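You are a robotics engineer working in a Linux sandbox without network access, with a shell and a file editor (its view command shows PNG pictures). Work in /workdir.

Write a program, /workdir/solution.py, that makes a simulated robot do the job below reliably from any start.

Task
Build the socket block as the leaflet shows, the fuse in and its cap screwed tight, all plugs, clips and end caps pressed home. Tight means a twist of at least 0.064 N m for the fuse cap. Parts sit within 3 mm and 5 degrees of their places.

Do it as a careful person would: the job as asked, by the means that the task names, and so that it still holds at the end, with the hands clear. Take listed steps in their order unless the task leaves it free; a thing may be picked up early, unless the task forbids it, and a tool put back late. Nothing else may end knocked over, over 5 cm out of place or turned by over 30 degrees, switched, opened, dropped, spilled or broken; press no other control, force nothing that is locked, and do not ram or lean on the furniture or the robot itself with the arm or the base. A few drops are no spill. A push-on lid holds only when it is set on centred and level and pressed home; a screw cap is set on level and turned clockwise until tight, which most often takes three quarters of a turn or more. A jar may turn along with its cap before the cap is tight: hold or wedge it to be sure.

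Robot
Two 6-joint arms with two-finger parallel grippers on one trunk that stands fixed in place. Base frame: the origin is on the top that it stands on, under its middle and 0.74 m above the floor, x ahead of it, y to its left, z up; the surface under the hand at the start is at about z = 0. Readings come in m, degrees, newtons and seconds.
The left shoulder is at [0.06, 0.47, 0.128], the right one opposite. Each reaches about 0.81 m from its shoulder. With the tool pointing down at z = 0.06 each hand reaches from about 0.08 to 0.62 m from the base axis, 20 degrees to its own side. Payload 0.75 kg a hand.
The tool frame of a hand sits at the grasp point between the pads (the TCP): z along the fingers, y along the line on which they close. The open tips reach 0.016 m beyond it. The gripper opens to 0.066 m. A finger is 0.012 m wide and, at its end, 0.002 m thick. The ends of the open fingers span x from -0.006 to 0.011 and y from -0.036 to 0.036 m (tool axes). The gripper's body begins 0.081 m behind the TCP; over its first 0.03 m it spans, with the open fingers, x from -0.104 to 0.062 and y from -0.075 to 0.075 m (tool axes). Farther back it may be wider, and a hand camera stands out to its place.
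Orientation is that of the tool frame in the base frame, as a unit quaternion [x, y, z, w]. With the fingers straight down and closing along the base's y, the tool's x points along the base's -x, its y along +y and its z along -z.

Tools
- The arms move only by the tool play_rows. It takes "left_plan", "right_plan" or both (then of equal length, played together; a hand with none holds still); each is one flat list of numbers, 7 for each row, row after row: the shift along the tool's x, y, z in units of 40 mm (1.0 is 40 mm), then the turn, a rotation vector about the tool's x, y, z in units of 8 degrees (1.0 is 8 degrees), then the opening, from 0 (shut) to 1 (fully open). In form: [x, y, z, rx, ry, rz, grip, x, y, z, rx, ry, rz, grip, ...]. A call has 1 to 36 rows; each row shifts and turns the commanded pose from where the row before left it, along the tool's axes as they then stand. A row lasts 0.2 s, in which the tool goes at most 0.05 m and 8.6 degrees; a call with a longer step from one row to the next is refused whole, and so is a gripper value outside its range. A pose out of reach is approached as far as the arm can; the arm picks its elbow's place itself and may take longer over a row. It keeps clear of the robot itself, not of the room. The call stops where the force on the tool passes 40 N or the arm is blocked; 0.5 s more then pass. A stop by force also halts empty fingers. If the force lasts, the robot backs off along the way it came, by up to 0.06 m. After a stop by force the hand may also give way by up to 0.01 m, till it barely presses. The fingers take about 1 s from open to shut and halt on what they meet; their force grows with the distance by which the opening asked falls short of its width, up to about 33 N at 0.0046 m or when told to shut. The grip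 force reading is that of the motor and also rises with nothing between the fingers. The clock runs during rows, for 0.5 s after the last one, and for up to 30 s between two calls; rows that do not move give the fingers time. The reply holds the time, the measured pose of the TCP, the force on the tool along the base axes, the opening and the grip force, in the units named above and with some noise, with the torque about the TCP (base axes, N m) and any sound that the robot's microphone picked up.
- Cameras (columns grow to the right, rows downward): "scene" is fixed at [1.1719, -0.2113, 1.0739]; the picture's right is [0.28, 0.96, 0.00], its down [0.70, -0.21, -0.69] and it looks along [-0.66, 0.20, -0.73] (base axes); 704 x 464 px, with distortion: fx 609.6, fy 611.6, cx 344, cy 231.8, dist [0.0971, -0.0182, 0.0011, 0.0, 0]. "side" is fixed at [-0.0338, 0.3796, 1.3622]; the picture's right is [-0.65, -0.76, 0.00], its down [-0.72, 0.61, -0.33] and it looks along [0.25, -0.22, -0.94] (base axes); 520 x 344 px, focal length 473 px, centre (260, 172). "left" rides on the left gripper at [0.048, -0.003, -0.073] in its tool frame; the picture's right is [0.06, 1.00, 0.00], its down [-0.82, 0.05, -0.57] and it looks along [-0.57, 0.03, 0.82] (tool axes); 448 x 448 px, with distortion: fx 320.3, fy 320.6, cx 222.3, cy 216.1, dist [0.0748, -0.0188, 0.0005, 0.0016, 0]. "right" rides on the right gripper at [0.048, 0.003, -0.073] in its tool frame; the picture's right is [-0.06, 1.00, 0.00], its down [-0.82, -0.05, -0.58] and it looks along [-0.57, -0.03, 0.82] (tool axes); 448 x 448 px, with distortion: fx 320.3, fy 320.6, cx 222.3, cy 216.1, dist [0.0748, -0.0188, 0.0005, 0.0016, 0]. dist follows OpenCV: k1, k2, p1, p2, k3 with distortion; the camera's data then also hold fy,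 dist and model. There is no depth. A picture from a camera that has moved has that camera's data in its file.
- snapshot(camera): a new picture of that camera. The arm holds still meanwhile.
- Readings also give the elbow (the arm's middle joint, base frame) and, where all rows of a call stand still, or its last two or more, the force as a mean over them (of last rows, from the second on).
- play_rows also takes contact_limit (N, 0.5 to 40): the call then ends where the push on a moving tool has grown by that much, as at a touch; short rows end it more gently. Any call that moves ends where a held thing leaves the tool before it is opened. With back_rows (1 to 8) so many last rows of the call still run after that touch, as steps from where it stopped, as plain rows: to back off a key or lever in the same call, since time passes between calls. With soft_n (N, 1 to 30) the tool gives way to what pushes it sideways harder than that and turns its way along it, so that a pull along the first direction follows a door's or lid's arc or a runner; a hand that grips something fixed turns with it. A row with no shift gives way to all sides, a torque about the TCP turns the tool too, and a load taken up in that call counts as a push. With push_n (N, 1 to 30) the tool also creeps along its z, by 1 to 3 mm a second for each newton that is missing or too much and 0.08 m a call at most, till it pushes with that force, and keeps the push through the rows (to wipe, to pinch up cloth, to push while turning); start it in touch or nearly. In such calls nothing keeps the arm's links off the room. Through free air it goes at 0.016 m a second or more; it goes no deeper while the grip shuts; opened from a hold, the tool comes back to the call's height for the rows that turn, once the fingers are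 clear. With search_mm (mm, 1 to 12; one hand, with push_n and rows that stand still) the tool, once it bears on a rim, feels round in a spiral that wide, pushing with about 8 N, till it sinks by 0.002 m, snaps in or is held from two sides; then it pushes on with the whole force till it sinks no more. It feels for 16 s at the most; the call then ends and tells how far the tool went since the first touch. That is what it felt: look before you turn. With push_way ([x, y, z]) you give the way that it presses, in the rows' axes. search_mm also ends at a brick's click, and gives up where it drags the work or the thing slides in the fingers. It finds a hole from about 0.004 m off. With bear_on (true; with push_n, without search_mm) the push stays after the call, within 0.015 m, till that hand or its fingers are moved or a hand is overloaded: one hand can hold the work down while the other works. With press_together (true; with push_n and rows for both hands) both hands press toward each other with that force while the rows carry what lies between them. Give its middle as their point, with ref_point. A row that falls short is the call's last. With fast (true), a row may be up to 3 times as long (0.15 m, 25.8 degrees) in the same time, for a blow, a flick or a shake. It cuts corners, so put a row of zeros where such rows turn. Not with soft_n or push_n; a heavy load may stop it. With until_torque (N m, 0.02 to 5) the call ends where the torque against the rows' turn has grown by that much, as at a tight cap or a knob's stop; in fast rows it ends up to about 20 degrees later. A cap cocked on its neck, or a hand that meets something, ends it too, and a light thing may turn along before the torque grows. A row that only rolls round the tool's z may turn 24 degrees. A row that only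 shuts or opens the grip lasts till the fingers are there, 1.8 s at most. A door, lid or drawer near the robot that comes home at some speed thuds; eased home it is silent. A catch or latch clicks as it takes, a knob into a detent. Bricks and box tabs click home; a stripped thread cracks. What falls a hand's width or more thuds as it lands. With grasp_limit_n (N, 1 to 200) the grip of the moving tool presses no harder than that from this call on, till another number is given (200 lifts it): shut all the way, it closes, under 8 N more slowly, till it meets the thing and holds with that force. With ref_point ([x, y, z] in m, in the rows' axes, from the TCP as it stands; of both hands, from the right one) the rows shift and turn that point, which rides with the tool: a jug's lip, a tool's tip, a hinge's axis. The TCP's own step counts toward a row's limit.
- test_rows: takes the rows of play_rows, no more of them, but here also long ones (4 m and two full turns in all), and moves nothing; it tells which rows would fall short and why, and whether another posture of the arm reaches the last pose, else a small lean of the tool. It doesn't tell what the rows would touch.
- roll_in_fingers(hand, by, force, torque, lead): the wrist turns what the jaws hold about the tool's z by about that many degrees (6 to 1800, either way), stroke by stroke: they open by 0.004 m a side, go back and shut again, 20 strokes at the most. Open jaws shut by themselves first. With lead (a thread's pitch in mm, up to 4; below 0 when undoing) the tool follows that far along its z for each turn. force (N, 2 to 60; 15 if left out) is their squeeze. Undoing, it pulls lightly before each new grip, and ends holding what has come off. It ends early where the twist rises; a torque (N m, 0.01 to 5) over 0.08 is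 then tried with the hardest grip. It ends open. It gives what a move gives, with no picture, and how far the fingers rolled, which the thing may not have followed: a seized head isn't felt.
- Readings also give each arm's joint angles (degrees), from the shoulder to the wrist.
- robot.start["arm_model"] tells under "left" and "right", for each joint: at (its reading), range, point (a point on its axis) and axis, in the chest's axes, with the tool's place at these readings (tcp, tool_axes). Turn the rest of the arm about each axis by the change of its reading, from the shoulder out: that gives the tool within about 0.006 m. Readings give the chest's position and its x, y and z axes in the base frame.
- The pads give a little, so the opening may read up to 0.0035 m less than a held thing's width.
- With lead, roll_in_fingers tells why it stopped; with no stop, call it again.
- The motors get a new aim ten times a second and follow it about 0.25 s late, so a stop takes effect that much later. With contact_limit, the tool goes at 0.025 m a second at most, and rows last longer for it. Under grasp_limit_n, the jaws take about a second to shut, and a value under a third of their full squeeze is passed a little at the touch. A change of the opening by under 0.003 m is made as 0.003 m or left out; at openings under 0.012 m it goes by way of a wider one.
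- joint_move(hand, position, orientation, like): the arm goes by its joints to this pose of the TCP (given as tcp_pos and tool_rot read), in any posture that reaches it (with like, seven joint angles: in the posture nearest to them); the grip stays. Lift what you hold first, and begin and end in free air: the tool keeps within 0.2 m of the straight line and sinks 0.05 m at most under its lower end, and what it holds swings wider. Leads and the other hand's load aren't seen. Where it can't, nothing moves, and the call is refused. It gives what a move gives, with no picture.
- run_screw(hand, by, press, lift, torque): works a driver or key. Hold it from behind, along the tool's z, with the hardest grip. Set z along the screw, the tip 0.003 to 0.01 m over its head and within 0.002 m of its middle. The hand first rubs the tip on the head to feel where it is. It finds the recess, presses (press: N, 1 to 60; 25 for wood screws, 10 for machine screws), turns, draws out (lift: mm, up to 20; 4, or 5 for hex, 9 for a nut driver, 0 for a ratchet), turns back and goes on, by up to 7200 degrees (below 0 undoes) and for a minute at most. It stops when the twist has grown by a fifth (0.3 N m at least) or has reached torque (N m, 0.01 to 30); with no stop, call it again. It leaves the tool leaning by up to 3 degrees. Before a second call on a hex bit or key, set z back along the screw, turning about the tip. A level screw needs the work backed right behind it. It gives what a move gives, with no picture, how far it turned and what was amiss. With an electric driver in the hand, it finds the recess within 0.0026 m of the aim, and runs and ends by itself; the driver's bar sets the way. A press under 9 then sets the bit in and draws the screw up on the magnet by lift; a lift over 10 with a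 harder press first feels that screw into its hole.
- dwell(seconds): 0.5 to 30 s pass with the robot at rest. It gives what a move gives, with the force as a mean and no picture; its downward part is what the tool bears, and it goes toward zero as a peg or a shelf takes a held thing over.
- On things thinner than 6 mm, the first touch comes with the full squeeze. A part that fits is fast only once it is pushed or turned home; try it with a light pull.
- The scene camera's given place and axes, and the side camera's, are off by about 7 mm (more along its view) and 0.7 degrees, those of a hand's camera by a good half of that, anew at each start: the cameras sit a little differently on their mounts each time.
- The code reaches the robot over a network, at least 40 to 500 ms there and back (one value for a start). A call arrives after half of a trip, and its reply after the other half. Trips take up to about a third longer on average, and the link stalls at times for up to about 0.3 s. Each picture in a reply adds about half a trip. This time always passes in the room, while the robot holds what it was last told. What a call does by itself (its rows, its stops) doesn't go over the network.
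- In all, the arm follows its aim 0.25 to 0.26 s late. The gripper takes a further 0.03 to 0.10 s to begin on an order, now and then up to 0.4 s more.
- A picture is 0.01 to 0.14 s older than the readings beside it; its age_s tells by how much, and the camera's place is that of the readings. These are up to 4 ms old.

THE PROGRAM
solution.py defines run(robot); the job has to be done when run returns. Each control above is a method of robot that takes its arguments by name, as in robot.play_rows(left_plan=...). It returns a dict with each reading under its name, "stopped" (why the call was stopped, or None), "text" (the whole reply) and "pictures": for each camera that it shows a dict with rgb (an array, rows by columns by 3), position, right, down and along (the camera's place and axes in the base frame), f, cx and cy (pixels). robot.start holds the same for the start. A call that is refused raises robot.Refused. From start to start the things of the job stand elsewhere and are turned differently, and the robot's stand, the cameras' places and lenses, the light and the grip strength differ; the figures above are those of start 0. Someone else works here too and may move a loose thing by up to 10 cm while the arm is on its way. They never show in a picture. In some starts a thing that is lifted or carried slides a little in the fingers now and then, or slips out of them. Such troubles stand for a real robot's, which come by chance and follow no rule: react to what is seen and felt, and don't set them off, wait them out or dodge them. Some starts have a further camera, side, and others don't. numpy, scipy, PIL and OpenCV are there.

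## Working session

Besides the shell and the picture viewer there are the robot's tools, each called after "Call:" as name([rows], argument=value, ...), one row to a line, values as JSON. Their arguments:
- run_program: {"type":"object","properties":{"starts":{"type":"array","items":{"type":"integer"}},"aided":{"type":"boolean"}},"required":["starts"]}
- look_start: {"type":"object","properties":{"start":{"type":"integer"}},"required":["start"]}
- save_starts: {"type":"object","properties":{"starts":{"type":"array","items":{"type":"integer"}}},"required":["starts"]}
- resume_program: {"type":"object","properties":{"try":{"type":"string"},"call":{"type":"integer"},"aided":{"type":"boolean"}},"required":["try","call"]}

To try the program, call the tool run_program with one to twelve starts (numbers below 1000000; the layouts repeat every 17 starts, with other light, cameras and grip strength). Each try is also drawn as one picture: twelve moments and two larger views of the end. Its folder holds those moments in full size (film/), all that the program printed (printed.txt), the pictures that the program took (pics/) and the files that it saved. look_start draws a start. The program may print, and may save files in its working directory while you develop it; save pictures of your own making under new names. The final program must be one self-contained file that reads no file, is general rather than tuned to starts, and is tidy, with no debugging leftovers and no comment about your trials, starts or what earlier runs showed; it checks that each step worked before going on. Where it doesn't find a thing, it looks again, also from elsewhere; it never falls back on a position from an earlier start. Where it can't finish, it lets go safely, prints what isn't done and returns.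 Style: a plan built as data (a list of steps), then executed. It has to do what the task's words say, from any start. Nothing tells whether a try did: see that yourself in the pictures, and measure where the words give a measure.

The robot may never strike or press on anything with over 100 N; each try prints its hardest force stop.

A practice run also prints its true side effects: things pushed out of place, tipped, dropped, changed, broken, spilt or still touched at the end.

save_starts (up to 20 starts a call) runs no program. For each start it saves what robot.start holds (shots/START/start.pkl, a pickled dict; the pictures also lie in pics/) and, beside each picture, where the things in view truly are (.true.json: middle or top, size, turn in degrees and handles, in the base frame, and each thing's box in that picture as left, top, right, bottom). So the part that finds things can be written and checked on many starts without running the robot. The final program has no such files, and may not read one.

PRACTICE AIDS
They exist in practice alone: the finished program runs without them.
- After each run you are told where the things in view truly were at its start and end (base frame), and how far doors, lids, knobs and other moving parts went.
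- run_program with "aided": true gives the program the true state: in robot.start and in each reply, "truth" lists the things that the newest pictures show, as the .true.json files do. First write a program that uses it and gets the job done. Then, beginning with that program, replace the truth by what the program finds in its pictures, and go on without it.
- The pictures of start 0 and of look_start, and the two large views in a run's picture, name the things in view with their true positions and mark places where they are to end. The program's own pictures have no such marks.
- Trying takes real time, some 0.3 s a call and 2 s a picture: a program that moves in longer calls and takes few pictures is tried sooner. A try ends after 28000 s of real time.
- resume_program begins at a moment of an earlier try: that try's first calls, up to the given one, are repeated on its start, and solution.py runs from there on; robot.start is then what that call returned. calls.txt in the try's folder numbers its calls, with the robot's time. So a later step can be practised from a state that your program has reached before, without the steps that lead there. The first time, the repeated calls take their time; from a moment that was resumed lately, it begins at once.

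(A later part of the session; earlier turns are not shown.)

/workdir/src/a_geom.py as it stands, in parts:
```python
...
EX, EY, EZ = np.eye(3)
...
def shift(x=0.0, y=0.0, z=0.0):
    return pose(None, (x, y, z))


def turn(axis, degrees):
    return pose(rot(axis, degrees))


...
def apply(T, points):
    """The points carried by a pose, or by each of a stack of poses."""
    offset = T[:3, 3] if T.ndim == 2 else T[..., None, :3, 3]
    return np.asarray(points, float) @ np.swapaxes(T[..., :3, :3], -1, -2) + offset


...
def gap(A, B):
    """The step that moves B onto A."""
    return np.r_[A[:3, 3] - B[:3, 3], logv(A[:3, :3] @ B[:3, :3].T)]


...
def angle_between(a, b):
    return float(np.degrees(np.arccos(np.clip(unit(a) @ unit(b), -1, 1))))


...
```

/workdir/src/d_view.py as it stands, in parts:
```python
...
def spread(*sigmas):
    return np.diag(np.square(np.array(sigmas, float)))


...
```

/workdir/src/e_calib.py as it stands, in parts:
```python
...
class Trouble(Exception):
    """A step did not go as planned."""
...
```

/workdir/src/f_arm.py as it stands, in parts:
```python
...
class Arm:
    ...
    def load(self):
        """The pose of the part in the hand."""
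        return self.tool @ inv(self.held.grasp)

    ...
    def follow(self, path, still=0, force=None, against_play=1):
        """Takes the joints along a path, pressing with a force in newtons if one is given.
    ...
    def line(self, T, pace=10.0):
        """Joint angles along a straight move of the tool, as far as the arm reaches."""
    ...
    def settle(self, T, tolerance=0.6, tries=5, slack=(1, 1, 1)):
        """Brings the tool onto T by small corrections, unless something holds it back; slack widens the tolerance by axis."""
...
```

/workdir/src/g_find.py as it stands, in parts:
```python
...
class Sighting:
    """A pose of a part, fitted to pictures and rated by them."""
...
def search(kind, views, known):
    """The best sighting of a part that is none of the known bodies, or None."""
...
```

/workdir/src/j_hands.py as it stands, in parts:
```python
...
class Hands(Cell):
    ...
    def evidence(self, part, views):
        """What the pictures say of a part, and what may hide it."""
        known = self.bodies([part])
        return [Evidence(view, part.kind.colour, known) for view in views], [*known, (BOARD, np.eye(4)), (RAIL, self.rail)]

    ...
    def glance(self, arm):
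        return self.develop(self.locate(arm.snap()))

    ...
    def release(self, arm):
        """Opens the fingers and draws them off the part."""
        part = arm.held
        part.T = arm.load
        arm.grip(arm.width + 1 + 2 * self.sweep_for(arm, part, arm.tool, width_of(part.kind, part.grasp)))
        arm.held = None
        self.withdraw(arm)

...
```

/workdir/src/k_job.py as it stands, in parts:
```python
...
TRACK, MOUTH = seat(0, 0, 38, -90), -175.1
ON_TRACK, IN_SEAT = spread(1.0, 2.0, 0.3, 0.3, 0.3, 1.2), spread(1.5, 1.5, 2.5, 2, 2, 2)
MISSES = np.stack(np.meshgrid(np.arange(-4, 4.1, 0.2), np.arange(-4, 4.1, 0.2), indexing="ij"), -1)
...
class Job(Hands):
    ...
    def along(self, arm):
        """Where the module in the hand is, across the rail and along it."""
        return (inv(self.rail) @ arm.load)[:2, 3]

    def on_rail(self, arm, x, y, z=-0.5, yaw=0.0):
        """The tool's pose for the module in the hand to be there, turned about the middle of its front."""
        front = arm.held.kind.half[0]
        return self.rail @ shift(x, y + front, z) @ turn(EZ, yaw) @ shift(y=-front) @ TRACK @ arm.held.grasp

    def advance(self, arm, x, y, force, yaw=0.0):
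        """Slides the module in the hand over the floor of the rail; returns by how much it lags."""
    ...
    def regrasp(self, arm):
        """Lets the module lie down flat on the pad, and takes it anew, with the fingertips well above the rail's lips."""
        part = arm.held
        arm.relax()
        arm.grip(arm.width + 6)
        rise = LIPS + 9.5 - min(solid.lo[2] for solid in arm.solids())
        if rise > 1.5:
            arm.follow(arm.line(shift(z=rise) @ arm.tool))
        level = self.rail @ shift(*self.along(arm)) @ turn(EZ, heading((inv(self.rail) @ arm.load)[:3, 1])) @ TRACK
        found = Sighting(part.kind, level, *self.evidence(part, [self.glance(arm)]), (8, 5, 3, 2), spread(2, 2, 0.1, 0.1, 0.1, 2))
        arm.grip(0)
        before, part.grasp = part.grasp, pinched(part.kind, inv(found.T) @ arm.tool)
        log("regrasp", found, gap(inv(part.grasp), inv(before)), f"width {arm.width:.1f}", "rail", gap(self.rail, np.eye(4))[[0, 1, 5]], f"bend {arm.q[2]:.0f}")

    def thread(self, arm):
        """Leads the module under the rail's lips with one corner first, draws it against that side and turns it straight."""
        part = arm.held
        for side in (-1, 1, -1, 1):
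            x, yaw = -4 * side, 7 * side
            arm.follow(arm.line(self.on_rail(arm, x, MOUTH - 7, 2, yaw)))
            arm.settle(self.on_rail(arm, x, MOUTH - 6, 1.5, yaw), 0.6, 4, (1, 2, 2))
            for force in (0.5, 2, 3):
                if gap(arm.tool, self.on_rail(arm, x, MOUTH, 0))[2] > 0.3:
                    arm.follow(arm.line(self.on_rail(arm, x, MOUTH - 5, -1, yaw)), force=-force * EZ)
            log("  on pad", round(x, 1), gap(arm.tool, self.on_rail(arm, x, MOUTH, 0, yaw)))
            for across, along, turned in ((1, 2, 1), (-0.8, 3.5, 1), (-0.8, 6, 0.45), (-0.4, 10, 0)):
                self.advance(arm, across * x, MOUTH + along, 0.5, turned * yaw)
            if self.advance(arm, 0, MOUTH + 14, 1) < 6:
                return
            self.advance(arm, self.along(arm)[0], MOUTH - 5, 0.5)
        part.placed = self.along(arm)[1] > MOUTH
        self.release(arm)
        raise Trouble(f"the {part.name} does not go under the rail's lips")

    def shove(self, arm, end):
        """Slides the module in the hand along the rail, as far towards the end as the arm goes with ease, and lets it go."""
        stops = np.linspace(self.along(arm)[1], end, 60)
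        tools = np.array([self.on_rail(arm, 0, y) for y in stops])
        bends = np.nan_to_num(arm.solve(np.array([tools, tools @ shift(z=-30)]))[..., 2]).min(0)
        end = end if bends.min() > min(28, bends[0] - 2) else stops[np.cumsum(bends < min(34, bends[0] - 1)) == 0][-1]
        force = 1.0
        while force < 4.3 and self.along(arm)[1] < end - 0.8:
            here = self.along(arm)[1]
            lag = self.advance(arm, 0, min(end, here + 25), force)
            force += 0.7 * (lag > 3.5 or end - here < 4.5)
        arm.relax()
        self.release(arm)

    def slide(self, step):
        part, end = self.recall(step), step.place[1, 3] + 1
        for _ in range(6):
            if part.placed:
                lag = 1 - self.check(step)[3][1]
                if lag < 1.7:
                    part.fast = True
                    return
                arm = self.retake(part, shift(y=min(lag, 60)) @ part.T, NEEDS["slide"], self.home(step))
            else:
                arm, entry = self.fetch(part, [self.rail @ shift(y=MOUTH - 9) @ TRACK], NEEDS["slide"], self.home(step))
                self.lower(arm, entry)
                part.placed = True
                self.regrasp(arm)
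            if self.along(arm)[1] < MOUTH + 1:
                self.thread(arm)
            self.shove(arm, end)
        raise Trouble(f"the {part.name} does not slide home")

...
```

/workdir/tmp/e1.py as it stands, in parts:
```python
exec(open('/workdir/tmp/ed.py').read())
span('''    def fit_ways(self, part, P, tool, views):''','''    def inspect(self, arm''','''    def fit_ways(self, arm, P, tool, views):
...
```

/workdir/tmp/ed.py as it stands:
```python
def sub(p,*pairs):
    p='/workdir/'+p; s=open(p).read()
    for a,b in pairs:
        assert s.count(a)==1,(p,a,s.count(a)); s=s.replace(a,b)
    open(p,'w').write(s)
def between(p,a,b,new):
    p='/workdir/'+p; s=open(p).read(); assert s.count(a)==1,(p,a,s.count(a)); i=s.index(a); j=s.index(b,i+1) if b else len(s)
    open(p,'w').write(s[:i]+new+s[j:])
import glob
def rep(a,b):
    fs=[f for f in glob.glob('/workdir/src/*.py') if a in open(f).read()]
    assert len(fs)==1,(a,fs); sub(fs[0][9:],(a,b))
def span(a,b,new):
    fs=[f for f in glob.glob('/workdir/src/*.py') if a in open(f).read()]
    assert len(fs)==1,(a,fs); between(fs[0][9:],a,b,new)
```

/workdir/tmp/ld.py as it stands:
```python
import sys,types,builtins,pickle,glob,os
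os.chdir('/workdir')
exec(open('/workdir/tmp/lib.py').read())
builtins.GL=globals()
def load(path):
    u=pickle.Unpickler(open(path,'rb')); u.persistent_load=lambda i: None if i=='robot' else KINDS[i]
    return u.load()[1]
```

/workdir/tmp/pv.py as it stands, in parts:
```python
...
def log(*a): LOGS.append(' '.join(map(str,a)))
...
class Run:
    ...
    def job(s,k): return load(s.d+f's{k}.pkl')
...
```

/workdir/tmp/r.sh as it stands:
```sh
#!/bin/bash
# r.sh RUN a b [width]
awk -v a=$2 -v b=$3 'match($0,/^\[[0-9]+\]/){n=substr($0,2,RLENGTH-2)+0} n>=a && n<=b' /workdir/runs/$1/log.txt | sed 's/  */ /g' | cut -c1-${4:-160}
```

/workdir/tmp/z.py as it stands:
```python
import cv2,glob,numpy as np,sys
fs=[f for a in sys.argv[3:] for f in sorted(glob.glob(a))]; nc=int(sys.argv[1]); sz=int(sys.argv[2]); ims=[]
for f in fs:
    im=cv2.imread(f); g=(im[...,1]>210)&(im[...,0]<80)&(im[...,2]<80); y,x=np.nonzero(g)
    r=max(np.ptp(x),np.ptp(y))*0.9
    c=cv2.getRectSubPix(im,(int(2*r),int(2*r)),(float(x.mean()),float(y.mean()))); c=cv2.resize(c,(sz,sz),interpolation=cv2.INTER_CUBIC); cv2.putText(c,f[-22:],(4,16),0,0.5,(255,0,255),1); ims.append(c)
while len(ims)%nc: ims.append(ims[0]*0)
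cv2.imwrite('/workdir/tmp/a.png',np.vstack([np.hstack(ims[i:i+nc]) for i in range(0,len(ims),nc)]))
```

```bash
cd /workdir; cat > tmp/lag.py <<'EOF'
import sys,glob,re,collections
import numpy as np
def vec(s): return [np.array(x.split(),float) for x in re.findall(r'\[([-\d\. e]+)\]',s)]
D=collections.defaultdict(list); S=[]
for f in sorted(sum((glob.glob(f'/workdir/runs/{r}_*/log.txt') for r in sys.argv[1:]),[])):
    for l in open(f,errors='ignore'):
        m=re.search(r'slide to ([-\d.]+) ([-\d.]+) ([\d.]+) (.*)',l)
        if m:
            y=float(m.group(1)); v=vec(m.group(4))[0]
            if y in(-173.1,-171.6,-169.1,-165.1,-161.1): D[y].append(-v[1])
            else: S.append((-v[1],f[-20:-8],l[:60]))
for k in D: print(k,len(D[k]),np.round(np.sort(D[k])[-8:],1))
S.sort(); print(len(S)); [print(s) for s in S[-10:]]
EOF
python3 tmp/lag.py 028 029 030
```

```text
-173.1 121 [0.7 0.7 0.8 0.8 0.9 1.4 2.1 2.4]
-171.6 121 [2.  2.1 2.2 2.2 2.7 2.7 3.  3.4]
-169.1 121 [2.8 2.8 2.8 2.9 3.2 3.7 3.9 6.3]
-165.1 121 [2.2 2.3 2.3 2.9 3.  3.1 4.1 9.7]
-161.1 121 [ 0.8  1.1  1.2  1.3  1.3  1.6  2.9 12. ]
853
(np.float64(1.98), '/030_start49', '[260]   slide to -110.9 0 1.0 [-0.45 -1.98 -0.05  0.32 -0.02')
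(np.float64(2.01), '/030_start50', '[217]   slide to 57.9 0 1.0 [ 0.33 -2.01  0.78 -0.18 -0.07  ')
(np.float64(2.04), '/030_start50', '[214]   slide to -12.5 0 1.0 [ 0.18 -2.04  0.44 -0.26 -0.4  ')
(np.float64(2.06), '/028_start30', '[299]   slide to -85.8 0 1.0 [ 1.84 -2.06  0.15  0.56 -0.26 ')
(np.float64(2.58), '/029_start39', '[505]   slide to -110.7 0 1.0 [ 0.46 -2.58 -0.23  0.11 -0.27')
(np.float64(13.92), '/030_start50', '[489]   slide to -139.2 0 1.7 [  1.86 -13.92  -2.19  -2.31  ')
(np.float64(14.62), '/030_start50', '[488]   slide to -148.9 0 1.0 [  0.58 -14.62   0.22  -2.23  ')
(np.float64(15.38), '/029_start39', '[177]   slide to -135.1 0 1.0 [  1.46 -15.38   0.86  -1.84  ')
(np.float64(17.56), '/029_start38', '[404]   slide to -135.4 0 1.0 [  0.94 -17.56  -0.01  -2.32  ')
(np.float64(19.94), '/030_start50', '[490]   slide to -128.9 0 2.4 [  2.31 -19.94  -2.47  -2.39  ')
```

```bash
cd /workdir; export OMP_NUM_THREADS=1; cat > tmp/e.py <<'EOF'
exec(open('/workdir/tmp/ed.py').read())
rep('''        found = Sighting(part.kind, level, *self.evidence(part, [self.glance(arm)]), (8, 5, 3, 2), spread(2, 2, 0.1, 0.1, 0.1, 2))
''','''        evidences, blockers = self.evidence(part, [self.glance(arm)])
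        found = max((Sighting(part.kind, shift(x, y) @ level, evidences, blockers, (8, 5, 3, 2), spread(2, 2, 0.1, 0.1, 0.1, 2))
                     for x, y in ((0, 0), (2, 0), (-2, 0), (0, 2), (0, -2))), key=lambda sighting: sighting.merit)
''')
span('''        for side in (-1, 1, -1, 1):
            x, yaw = -4 * side''','''    def shove(self''','''        for side in (-1, 1, -1, 1):
            x, yaw = -4 * side, 7 * side
            if self.along(arm)[1] > MOUTH - 4:
                self.advance(arm, self.along(arm)[0], MOUTH - 5, 0.5)
            arm.follow(arm.line(self.on_rail(arm, x, MOUTH - 7, 2, yaw)))
            arm.settle(self.on_rail(arm, x, MOUTH - 6, 1.5, yaw), 0.6, 4, (1, 2, 2))
            for force in (0.5, 2, 3):
                if gap(arm.tool, self.on_rail(arm, x, MOUTH, 0))[2] > 0.3:
                    arm.follow(arm.line(self.on_rail(arm, x, MOUTH - 5, -1, yaw)), force=-force * EZ)
            log("  on pad", round(x, 1), gap(arm.tool, self.on_rail(arm, x, MOUTH, 0, yaw)))
            if all(self.advance(arm, across * x, MOUTH + along, 0.5, turned * yaw) < 5.2 for across, along, turned in WAY_IN):
                return
        self.advance(arm, self.along(arm)[0], MOUTH - 8, 0.5)
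        part.placed = False
        self.release(arm)
        raise Trouble(f"the {part.name} does not go under the rail's lips")

''')
rep('''            lag = self.advance(arm, 0, min(end, here + 25), force)
''','''            lag = self.advance(arm, 0, min(end, here + (12 if here < MOUTH + 35 else 25)), force)
            if lag > 8:
                break
''')
rep('if self.along(arm)[1] < MOUTH + 1:','if self.along(arm)[1] < MOUTH + 5:')
rep('''ON_TRACK, IN_SEAT =''','''# A module's way into the mouth of the rail: its share of the first offset aside, its depth, and its share of the first turn.
WAY_IN = ((1, 2, 1), (-0.8, 3.5, 1), (-0.8, 6, 0.45), (-0.4, 10, 0), (0, 14, 0))
ON_TRACK, IN_SEAT =''')
EOF
python3 tmp/e.py; sed -n '/^class Sighting/,/^def /p' src/g_find.py; tmp/r.sh 030_start50 1075 1090; echo; tmp/r.sh 030_start50 1270 1280;  echo; tmp/r.sh 030_start49 1100 1125; echo; tmp/r.sh 030_start47 965 1004
```

```text
class Sighting:
    """A pose of a part, fitted to pictures and rated by them."""

    def __init__(self, kind, T, evidences, blockers, spans=(3, 2), cov=LOOSE):
        self.kind, self.node = kind, Node(T, cov)
        self.traces = fit([(e.view, Node(e.view.pose), kind.shape, self.node) for e in evidences], spans, blockers)
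        self.T = self.node.T
        covers = np.array([e.cover(kind.shape, self.T) for e in evidences])
        self.fill = 0.4 if kind.colour == "metal" else covers[:, 0].sum() / max(covers[:, 1].sum(), 1)
        self.edges = self.node.share
        self.quality = self.fill + 2 * self.edges
        self.merit = self.node.support - 0.4 * self.node.expected + 0.04 * covers[:, 0].sum()
        if kind.mark is not None:
            self.merit += 60 * sum(mark_contrast(kind, self.T, e.view, blockers) for e in evidences)


def outlined(kind, T, evidences, blockers):
[1077] before grasp outlet tester [-0.21 0.01 0.21 0.16 -0.32 0.03] <fill 0.79 edges 0.93/81 q 2.66 lead 0> <cam 0.92/382 ok 2.2>
[1080] at grasp outlet tester [-0.09 0.25 0.23 0.33 0.01 -0.07] sweep 5.5 width 47.0
[1081] closed 0.0 of 35.8 [-0.49 -0.05 0.7 0.21 -0.11 -0.07]
[1083] TROUBLE Trouble('the left hand did not get the outlet tester') 
[1090] wide look outlet tester <fill 0.66 edges 0.89/126 q 2.45 lead 20>

[1275] BLOCKED right [ 1.08 -0.58 -2.7 -0.39 -0.19 -0. ] [-3.4, -9.1, 0.5]
[1276] at grasp phone charger [ 0.98 -0.18 -2. -0.39 -0.19 0. ] sweep 7.0 width 45.9
[1277] closed 30.9 of 31.8 [ 1.58 -0.29 -2.41 -0.39 -0.35 0. ]
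[1279] inspect 1 phone charger [-0.32 -0.04 -0.45 -0.04 0.76 0.04] share 0.92 of 76 lead 20 width 30.9 <cam 0.80/245 ok 0.8>
[1279] plan phone charger 5.1 [('pass', 'right', 42), ('fit', 'left', 0)]

[1104] confirm phone charger [-0.24 -0.26 0.02 -0. 0. 0.34] <fill 0.70 edges 0.83/130 q 2.36 lead 20>
[1104] plan phone charger 25.0 [('pick', 'left', 0), ('pass', 'left', 44), ('fit', 'right', 0)]
[1107] before grasp phone charger [ 0.19 0.23 0.18 -0.15 0.26 0.13] <fill 0.80 edges 0.81/90 q 2.42 lead 0> <cam 0.91/315 ok 1.7>
[1112] BLOCKED left [-0.1 0.49 -3.53 0.15 0.34 -0.17] [-3.0, -0.1, 32.7]
[1113] at grasp phone charger [-0.21 0.49 -3.63 0.15 0.34 -0.29] sweep 2.5 width 37.7
[1114] TROUBLE Trouble('the left hand did not get the phone charger') 
[1119] measure red outlet [-0.11 -0.13 0.16 -0.13 -0.03 -0.22] edges 0.87/190 at [ -0.66 -25.85 38.02] -90.1 rail [-0.71 0.79 0.07]
[1125] confirm phone charger [-0. 0.02 -0. -0. -0. -0.03] <fill 0.71 edges 0.84/128 q 2.38 lead 20>
[1125] plan phone charger 25.3 [('pick', 'left', 0), ('pass', 'left', 44), ('fit', 'right', 0)]

[965] push 10 [ 0.13 0.03 1.92 -0.32 0.26 0.13] [ 2.97 -3.63 9.7 ] [0. 0.] bend 44
[966] push 13 [ 0.13 0.03 1.92 -0.32 0.26 0.13] [ 2.89 -1.33 12.5 ] [0. 0.] bend 44
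[967] push 17 [ 0.13 -0.07 1.72 -0.31 0.26 0.36] [ 7.01 -9.77 17.4 ] [0. 0.] bend 44
[968] HEARD snap
[968] push 20 [ 0.56 -0.25 0.74 -0.54 0.14 0.39] [ 7.45 -5.17 16. ] [0. 0.] bend 44
[969] pressed clip {'snap': 1} [ 2.19 0.35 0.74 -0.54 0.26 0.27]
[977] measure clip [-1.9 -0.22 2.06 0.05 -0.44 0.04] edges 0.95/44 at [ 47.16 -75. 30.7 ] -89.6 rail [-0.8 0.61 -0.02]
[977] RESULT clip True [ 0.16 0. 2.8 -0.5 -0.19 0.43]
[977] direct 4.6124015 left
[980] before grasp clip [ 0.42 0.05 -0.06 0.02 0.15 0.27] <fill 0.85 edges 0.93/42 q 2.70 lead 0> <cam 0.90/426 ok 1.8>
[985] at grasp clip [-0.21 -0.26 -0.4 0.39 0.1 -0.26] sweep 7.0 width 31.9
[986] closed 16.1 of 17.6 [-0.11 -0.16 0.6 0.39 0.1 -0.16]
[987] push 10 [-0.04 -0.12 2.7 -0.42 0.19 0.47] [-4.6 10.24 4.1 ] [0. 0.] bend 45
[988] push 13 [-0.15 -0.02 2.69 -0.3 0.19 0.58] [ 3.77 -3.54 12.5 ] [0. 0.] bend 45
[989] push 17 [-0.14 -0.02 2.6 -0.42 0.19 0.48] [ 9.79 -11.39 18. ] [0. 0.] bend 45
[990] push 20 [-0.12 0.05 2.67 -0.65 0.41 0.48] [ 9.72 -8.99 18.9 ] [0. 0.] bend 45
[991] push 23 [-0.1 0.11 2.44 -0.77 0.75 0.6 ] [ 6.56 -4.46 19. ] [0. 0.] bend 45
[992] push 27 [-0.19 0.1 2.37 -0.88 0.87 0.72] [ 4.8 0.06 21.1 ] [0. 0.] bend 45
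[993] push 30 [-0.18 0.17 2.2 -0.89 1.09 0.71] [ 9.13 -7.09 27.4 ] [0. 0.] bend 45
[994] push 33 [-0.18 0.08 2.09 -0.89 0.98 0.71] [-0.71 -1.09 32. ] [ 2.64 -2.04] bend 45
[995] pressed again clip [ 0.57 0.16 2.74 -0.87 -0.04 0.86] [ 0.43 0.24 1.94 -0.89 0.98 0.71]
[1003] measure clip [-0.47 -0.11 0.91 0.15 -0.1 -0.2 ] edges 0.96/43 at [ 46.97 -75.05 30.75] -89.5 rail [-0.74 0.84 -0.09]
[1003] RESULT clip True [-0.03 -0.05 2.85 -0.74 0.88 0.58]
[1003] saved s11 {'snap': 5, 'pop': 1}
[1003] === step 12 outlet tester t 1805.1
```

```bash
cd /workdir; for n in "end cap" clip "outlet tester" "plug timer" "phone charger" "teal stick" "pink stick" "purple stick" "white stick" "fuse " "fuse cap"; do printf "%-14s" "$n"; grep -a -h "RESULT $n" runs/030_*/log.txt | grep -v "$([ "$n" = "fuse " ] && echo cap || echo zzz)" | sed 's/.*\[\(.*\)\]/\1/' | awk '{printf "%.1f ", $3}'; echo; done; grep -a -h "measure clip" runs/030_*/log.txt | sed 's/  */ /g' | cut -c1-110;  tmp/r.sh 030_start47 935 965 | grep -v "feel [024]"; ls runs/030_start47/v0977*
```

```text
end cap       0.6 -1.8 0.3 -0.6 0.6 0.5 0.9 -1.5 0.8 -0.3 0.9 -0.4 -0.0 -0.7 0.9 -2.6 
clip          0.3 1.3 0.7 0.5 0.5 2.8 2.9 0.5 0.4 0.5 1.0 0.7 0.8 0.4 0.5 0.7 0.4 
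outlet tester 0.1 0.4 0.7 1.0 0.2 0.3 0.2 0.1 
plug timer    0.9 0.5 0.0 -0.1 0.8 0.7 -0.1 0.3 0.1 
phone charger 1.2 0.9 0.8 0.6 0.9 0.8 0.7 0.9 1.1 0.8 0.6 
teal stick    -0.3 -0.1 -0.1 -1.4 -0.5 -0.6 -0.7 -1.2 
pink stick    -0.8 -0.3 -0.0 -0.3 -0.4 -0.1 -0.4 -0.4 -0.1 
purple stick  0.5 -0.5 1.3 0.1 -1.6 -0.3 -0.6 -0.8 -0.3 
white stick   0.7 0.2 -0.1 0.1 0.2 -0.6 0.0 0.3 
fuse          0.6 0.4 -0.6 0.3 -0.1 -0.5 -0.1 0.2 
fuse cap      0.2 0.5 0.1 -0.5 -0.7 -0.5 -0.2 0.4 
[843] measure clip [ 0.65 -0. -0.49 -0.97 0.21 0.28] edges 0.88/76 at [47.18 75.18 28.19] 90.3 rail [ 0.11 0.4
[969] measure clip [-1.35 0.39 0.75 -0. -0.3 -0.03] edges 0.88/77 at [ 47.23 -75.05 29.22] -90.0 rail [ 0.07 0
[920] measure clip [ 0.57 -0.27 0.2 -0.5 0.06 -0.24] edges 0.86/76 at [46.97 75.04 28.56] 90.0 rail [-0.69 0.7
[1004] measure clip [ 0.65 0.27 -0.02 0.51 -0.48 0.12] edges 0.86/76 at [ 47.14 -75.24 28.37] 90.2 rail [-1.08
[877] measure clip [ 0.27 -0.32 0.03 -0.94 -0.54 -0.34] edges 0.84/77 at [47. 74.93 28.42] 90.0 rail [-0.72 0.
[977] measure clip [-1.9 -0.22 2.06 0.05 -0.44 0.04] edges 0.95/44 at [ 47.16 -75. 30.7 ] -89.6 rail [-0.8 0.6
[1003] measure clip [-0.47 -0.11 0.91 0.15 -0.1 -0.2 ] edges 0.96/43 at [ 46.97 -75.05 30.75] -89.5 rail [-0.7
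[858] measure clip [ 0.21 0.01 -0.04 -0.46 -0.34 -0. ] edges 0.88/76 at [47.02 75.2 28.42] 90.1 rail [-0.82 0.
[956] measure clip [ 0.78 -0.35 -0.65 0.98 0.06 -0.28] edges 0.84/69 at [ 46.67 -75.22 28.34] -89.9 rail [-0.4
[875] measure clip [ 0.38 0.05 -0.03 -0.57 0.07 -0.33] edges 0.86/76 at [47.06 75.13 28.39] 90.1 rail [-0.69 0
[960] measure clip [ 0.12 1.6 -0.17 0.56 -0.48 -0.13] edges 0.89/76 at [ 47.13 -74.96 28.86] -90.0 rail [-0.81
[989] measure clip [ 0.22 -0.06 -0.52 -0.45 0.55 -0.14] edges 0.87/76 at [47.22 75.24 28.63] 88.7 rail [-0.49 
[1064] measure clip [-0.44 1.18 0.08 0.35 -0.83 0.32] edges 0.86/77 at [ 47.07 -74.98 28.73] -89.9 rail [-0.57
[900] measure clip [ 0.41 -0.14 0.12 -0.61 -0.19 0.1 ] edges 0.87/76 at [46.91 75.08 28.31] 90.1 rail [-0.69 -
[978] measure clip [ 0.21 0.35 0.24 1.17 -0.56 0.18] edges 0.87/69 at [ 46.49 -75.06 28.35] 90.1 rail [-0.4 -0
[916] measure clip [ 0.91 -0.29 0.05 -1.05 -0.6 -0.06] edges 0.86/77 at [47.05 75.14 28.55] 90.2 rail [-0.32 0
[996] measure clip [ 1.61 -0.46 -0.15 0.5 -0.62 -0.13] edges 0.86/75 at [ 46.93 -75.05 28.28] -90.4 rail [-0.5
[937] feel 7 [ 0.19 -0.35 0.22 -0.42 0.16 0.31] [-5.3, 8.8, 9.7]
[939] inspect 1 clip [-0.32 -0.19 -0.16 0.01 -0.11 0.03] share 0.95 of 34 lead 20 width 16.9 
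[943] hover [-0.2 0.4] [ 0.03 0.7 1.88 0.05 -0.29 0.3 ]
[947] feel 7 [-0.11 -0.05 0.22 -0.43 0.15 -0.02] [8.8, -14.5, 12.8]
[949] inspect 1 clip [-0.32 -0.19 -0.18 0.03 -0.02 0.01] share 0.94 of 34 lead 20 width 16.9 
[951] hover [0. 0.6] [-0.08 0.77 2.1 0.14 -0.07 -0.18]
[955] feel 7 [-0.83 -0.24 0.08 -0.19 0.16 0.19] [-8.4, 13.5, 7.5]
[957] inspect 1 clip [-0.33 -0.18 -0.17 0.03 -0.08 0.03] share 0.95 of 34 lead 20 width 16.9 
[961] hover [0.4 0.6] [ 0.03 0.74 2.85 0.03 0.16 -0.07]
[965] push 10 [ 0.13 0.03 1.92 -0.32 0.26 0.13] [ 2.97 -3.63 9.7 ] [0. 0.] bend 44
runs/030_start47/v0977_0_measure.jpg
runs/030_start47/v0977_9_measure.jpg
```

```bash
cd /workdir; python3 tmp/z.py 2 500 runs/030_start47/v0977_9_measure.jpg runs/030_start47/v0977_0_measure.jpg
```

```text
(no output)
```

View /workdir/tmp/a.png

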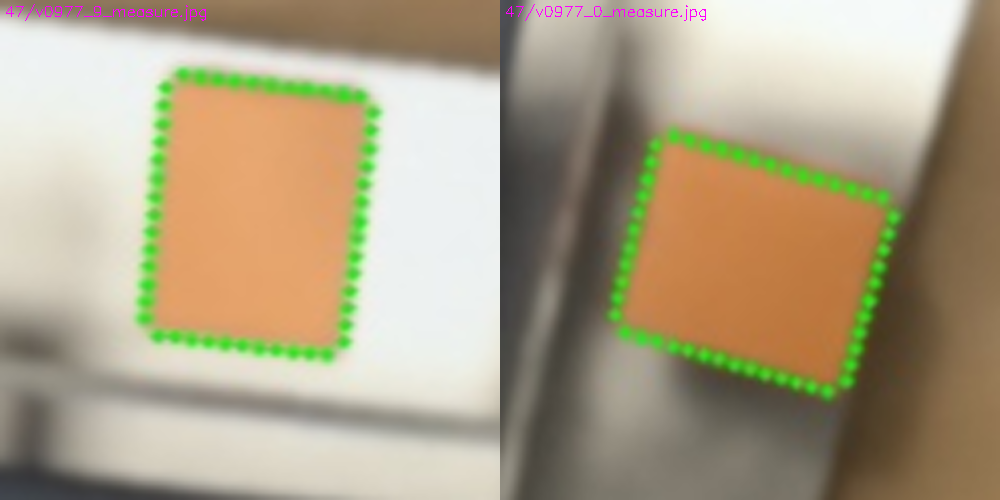

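```bash
cd /workdir; export OMP_NUM_THREADS=1; cat > tmp/t4.py <<'EOF'
exec(open('/workdir/tmp/pv.py').read())
D=collections.defaultdict(list)
for d in sorted(glob.glob('/workdir/runs/030_*')):
    r=Run(os.path.basename(d)); job=r.job(18)
    for l in r.log:
        m=re.match(r'\[(\d+)\] measure (.*?) \[.* at \[(.*?)\]',l)
        if m:
            c=int(m.group(1)); p=np.array(m.group(3).split(),float); cs=[k for k in r.pics if k<=c][-2:]
            eyes=[]
            for k in cs:
                f=r.pics[k]; j=json.load(open(f[:-4]+'.json')); eyes.append(apply(job.calibration.base,1000*np.array(j['position'])))
            D[m.group(2)].append(angle_between(eyes[0]-p,eyes[1]-p))
for k,v in D.items(): print(k.ljust(16),len(v),np.round(np.percentile(v,[0,10,25,50,75,100])))
EOF
python3 tmp/t4.py
```

```text
end cap          16 [27. 28. 29. 30. 30. 31.]
switch module    64 [27. 29. 29. 30. 40. 82.]
white outlet     34 [27. 28. 29. 30. 31. 67.]
grey outlet      33 [28. 29. 29. 30. 31. 75.]
red outlet       33 [20. 28. 29. 30. 35. 67.]
charger module   42 [27. 28. 30. 30. 57. 81.]
data module      40 [27. 28. 30. 30. 69. 85.]
fuse             8 [28. 29. 29. 30. 30. 31.]
fuse cap         8 [28. 29. 29. 29. 30. 31.]
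clip             17 [ 6. 19. 28. 30. 30. 31.]
outlet tester    8 [28. 28. 29. 30. 30. 31.]
plug timer       9 [28. 29. 29. 29. 30. 31.]
phone charger    11 [28. 28. 29. 30. 30. 38.]
purple stick     9 [27. 28. 30. 30. 30. 31.]
pink stick       9 [27. 28. 29. 30. 30. 31.]
teal stick       8 [27. 29. 29. 30. 31. 31.]
white stick      8 [27. 29. 29. 30. 30. 31.]
```

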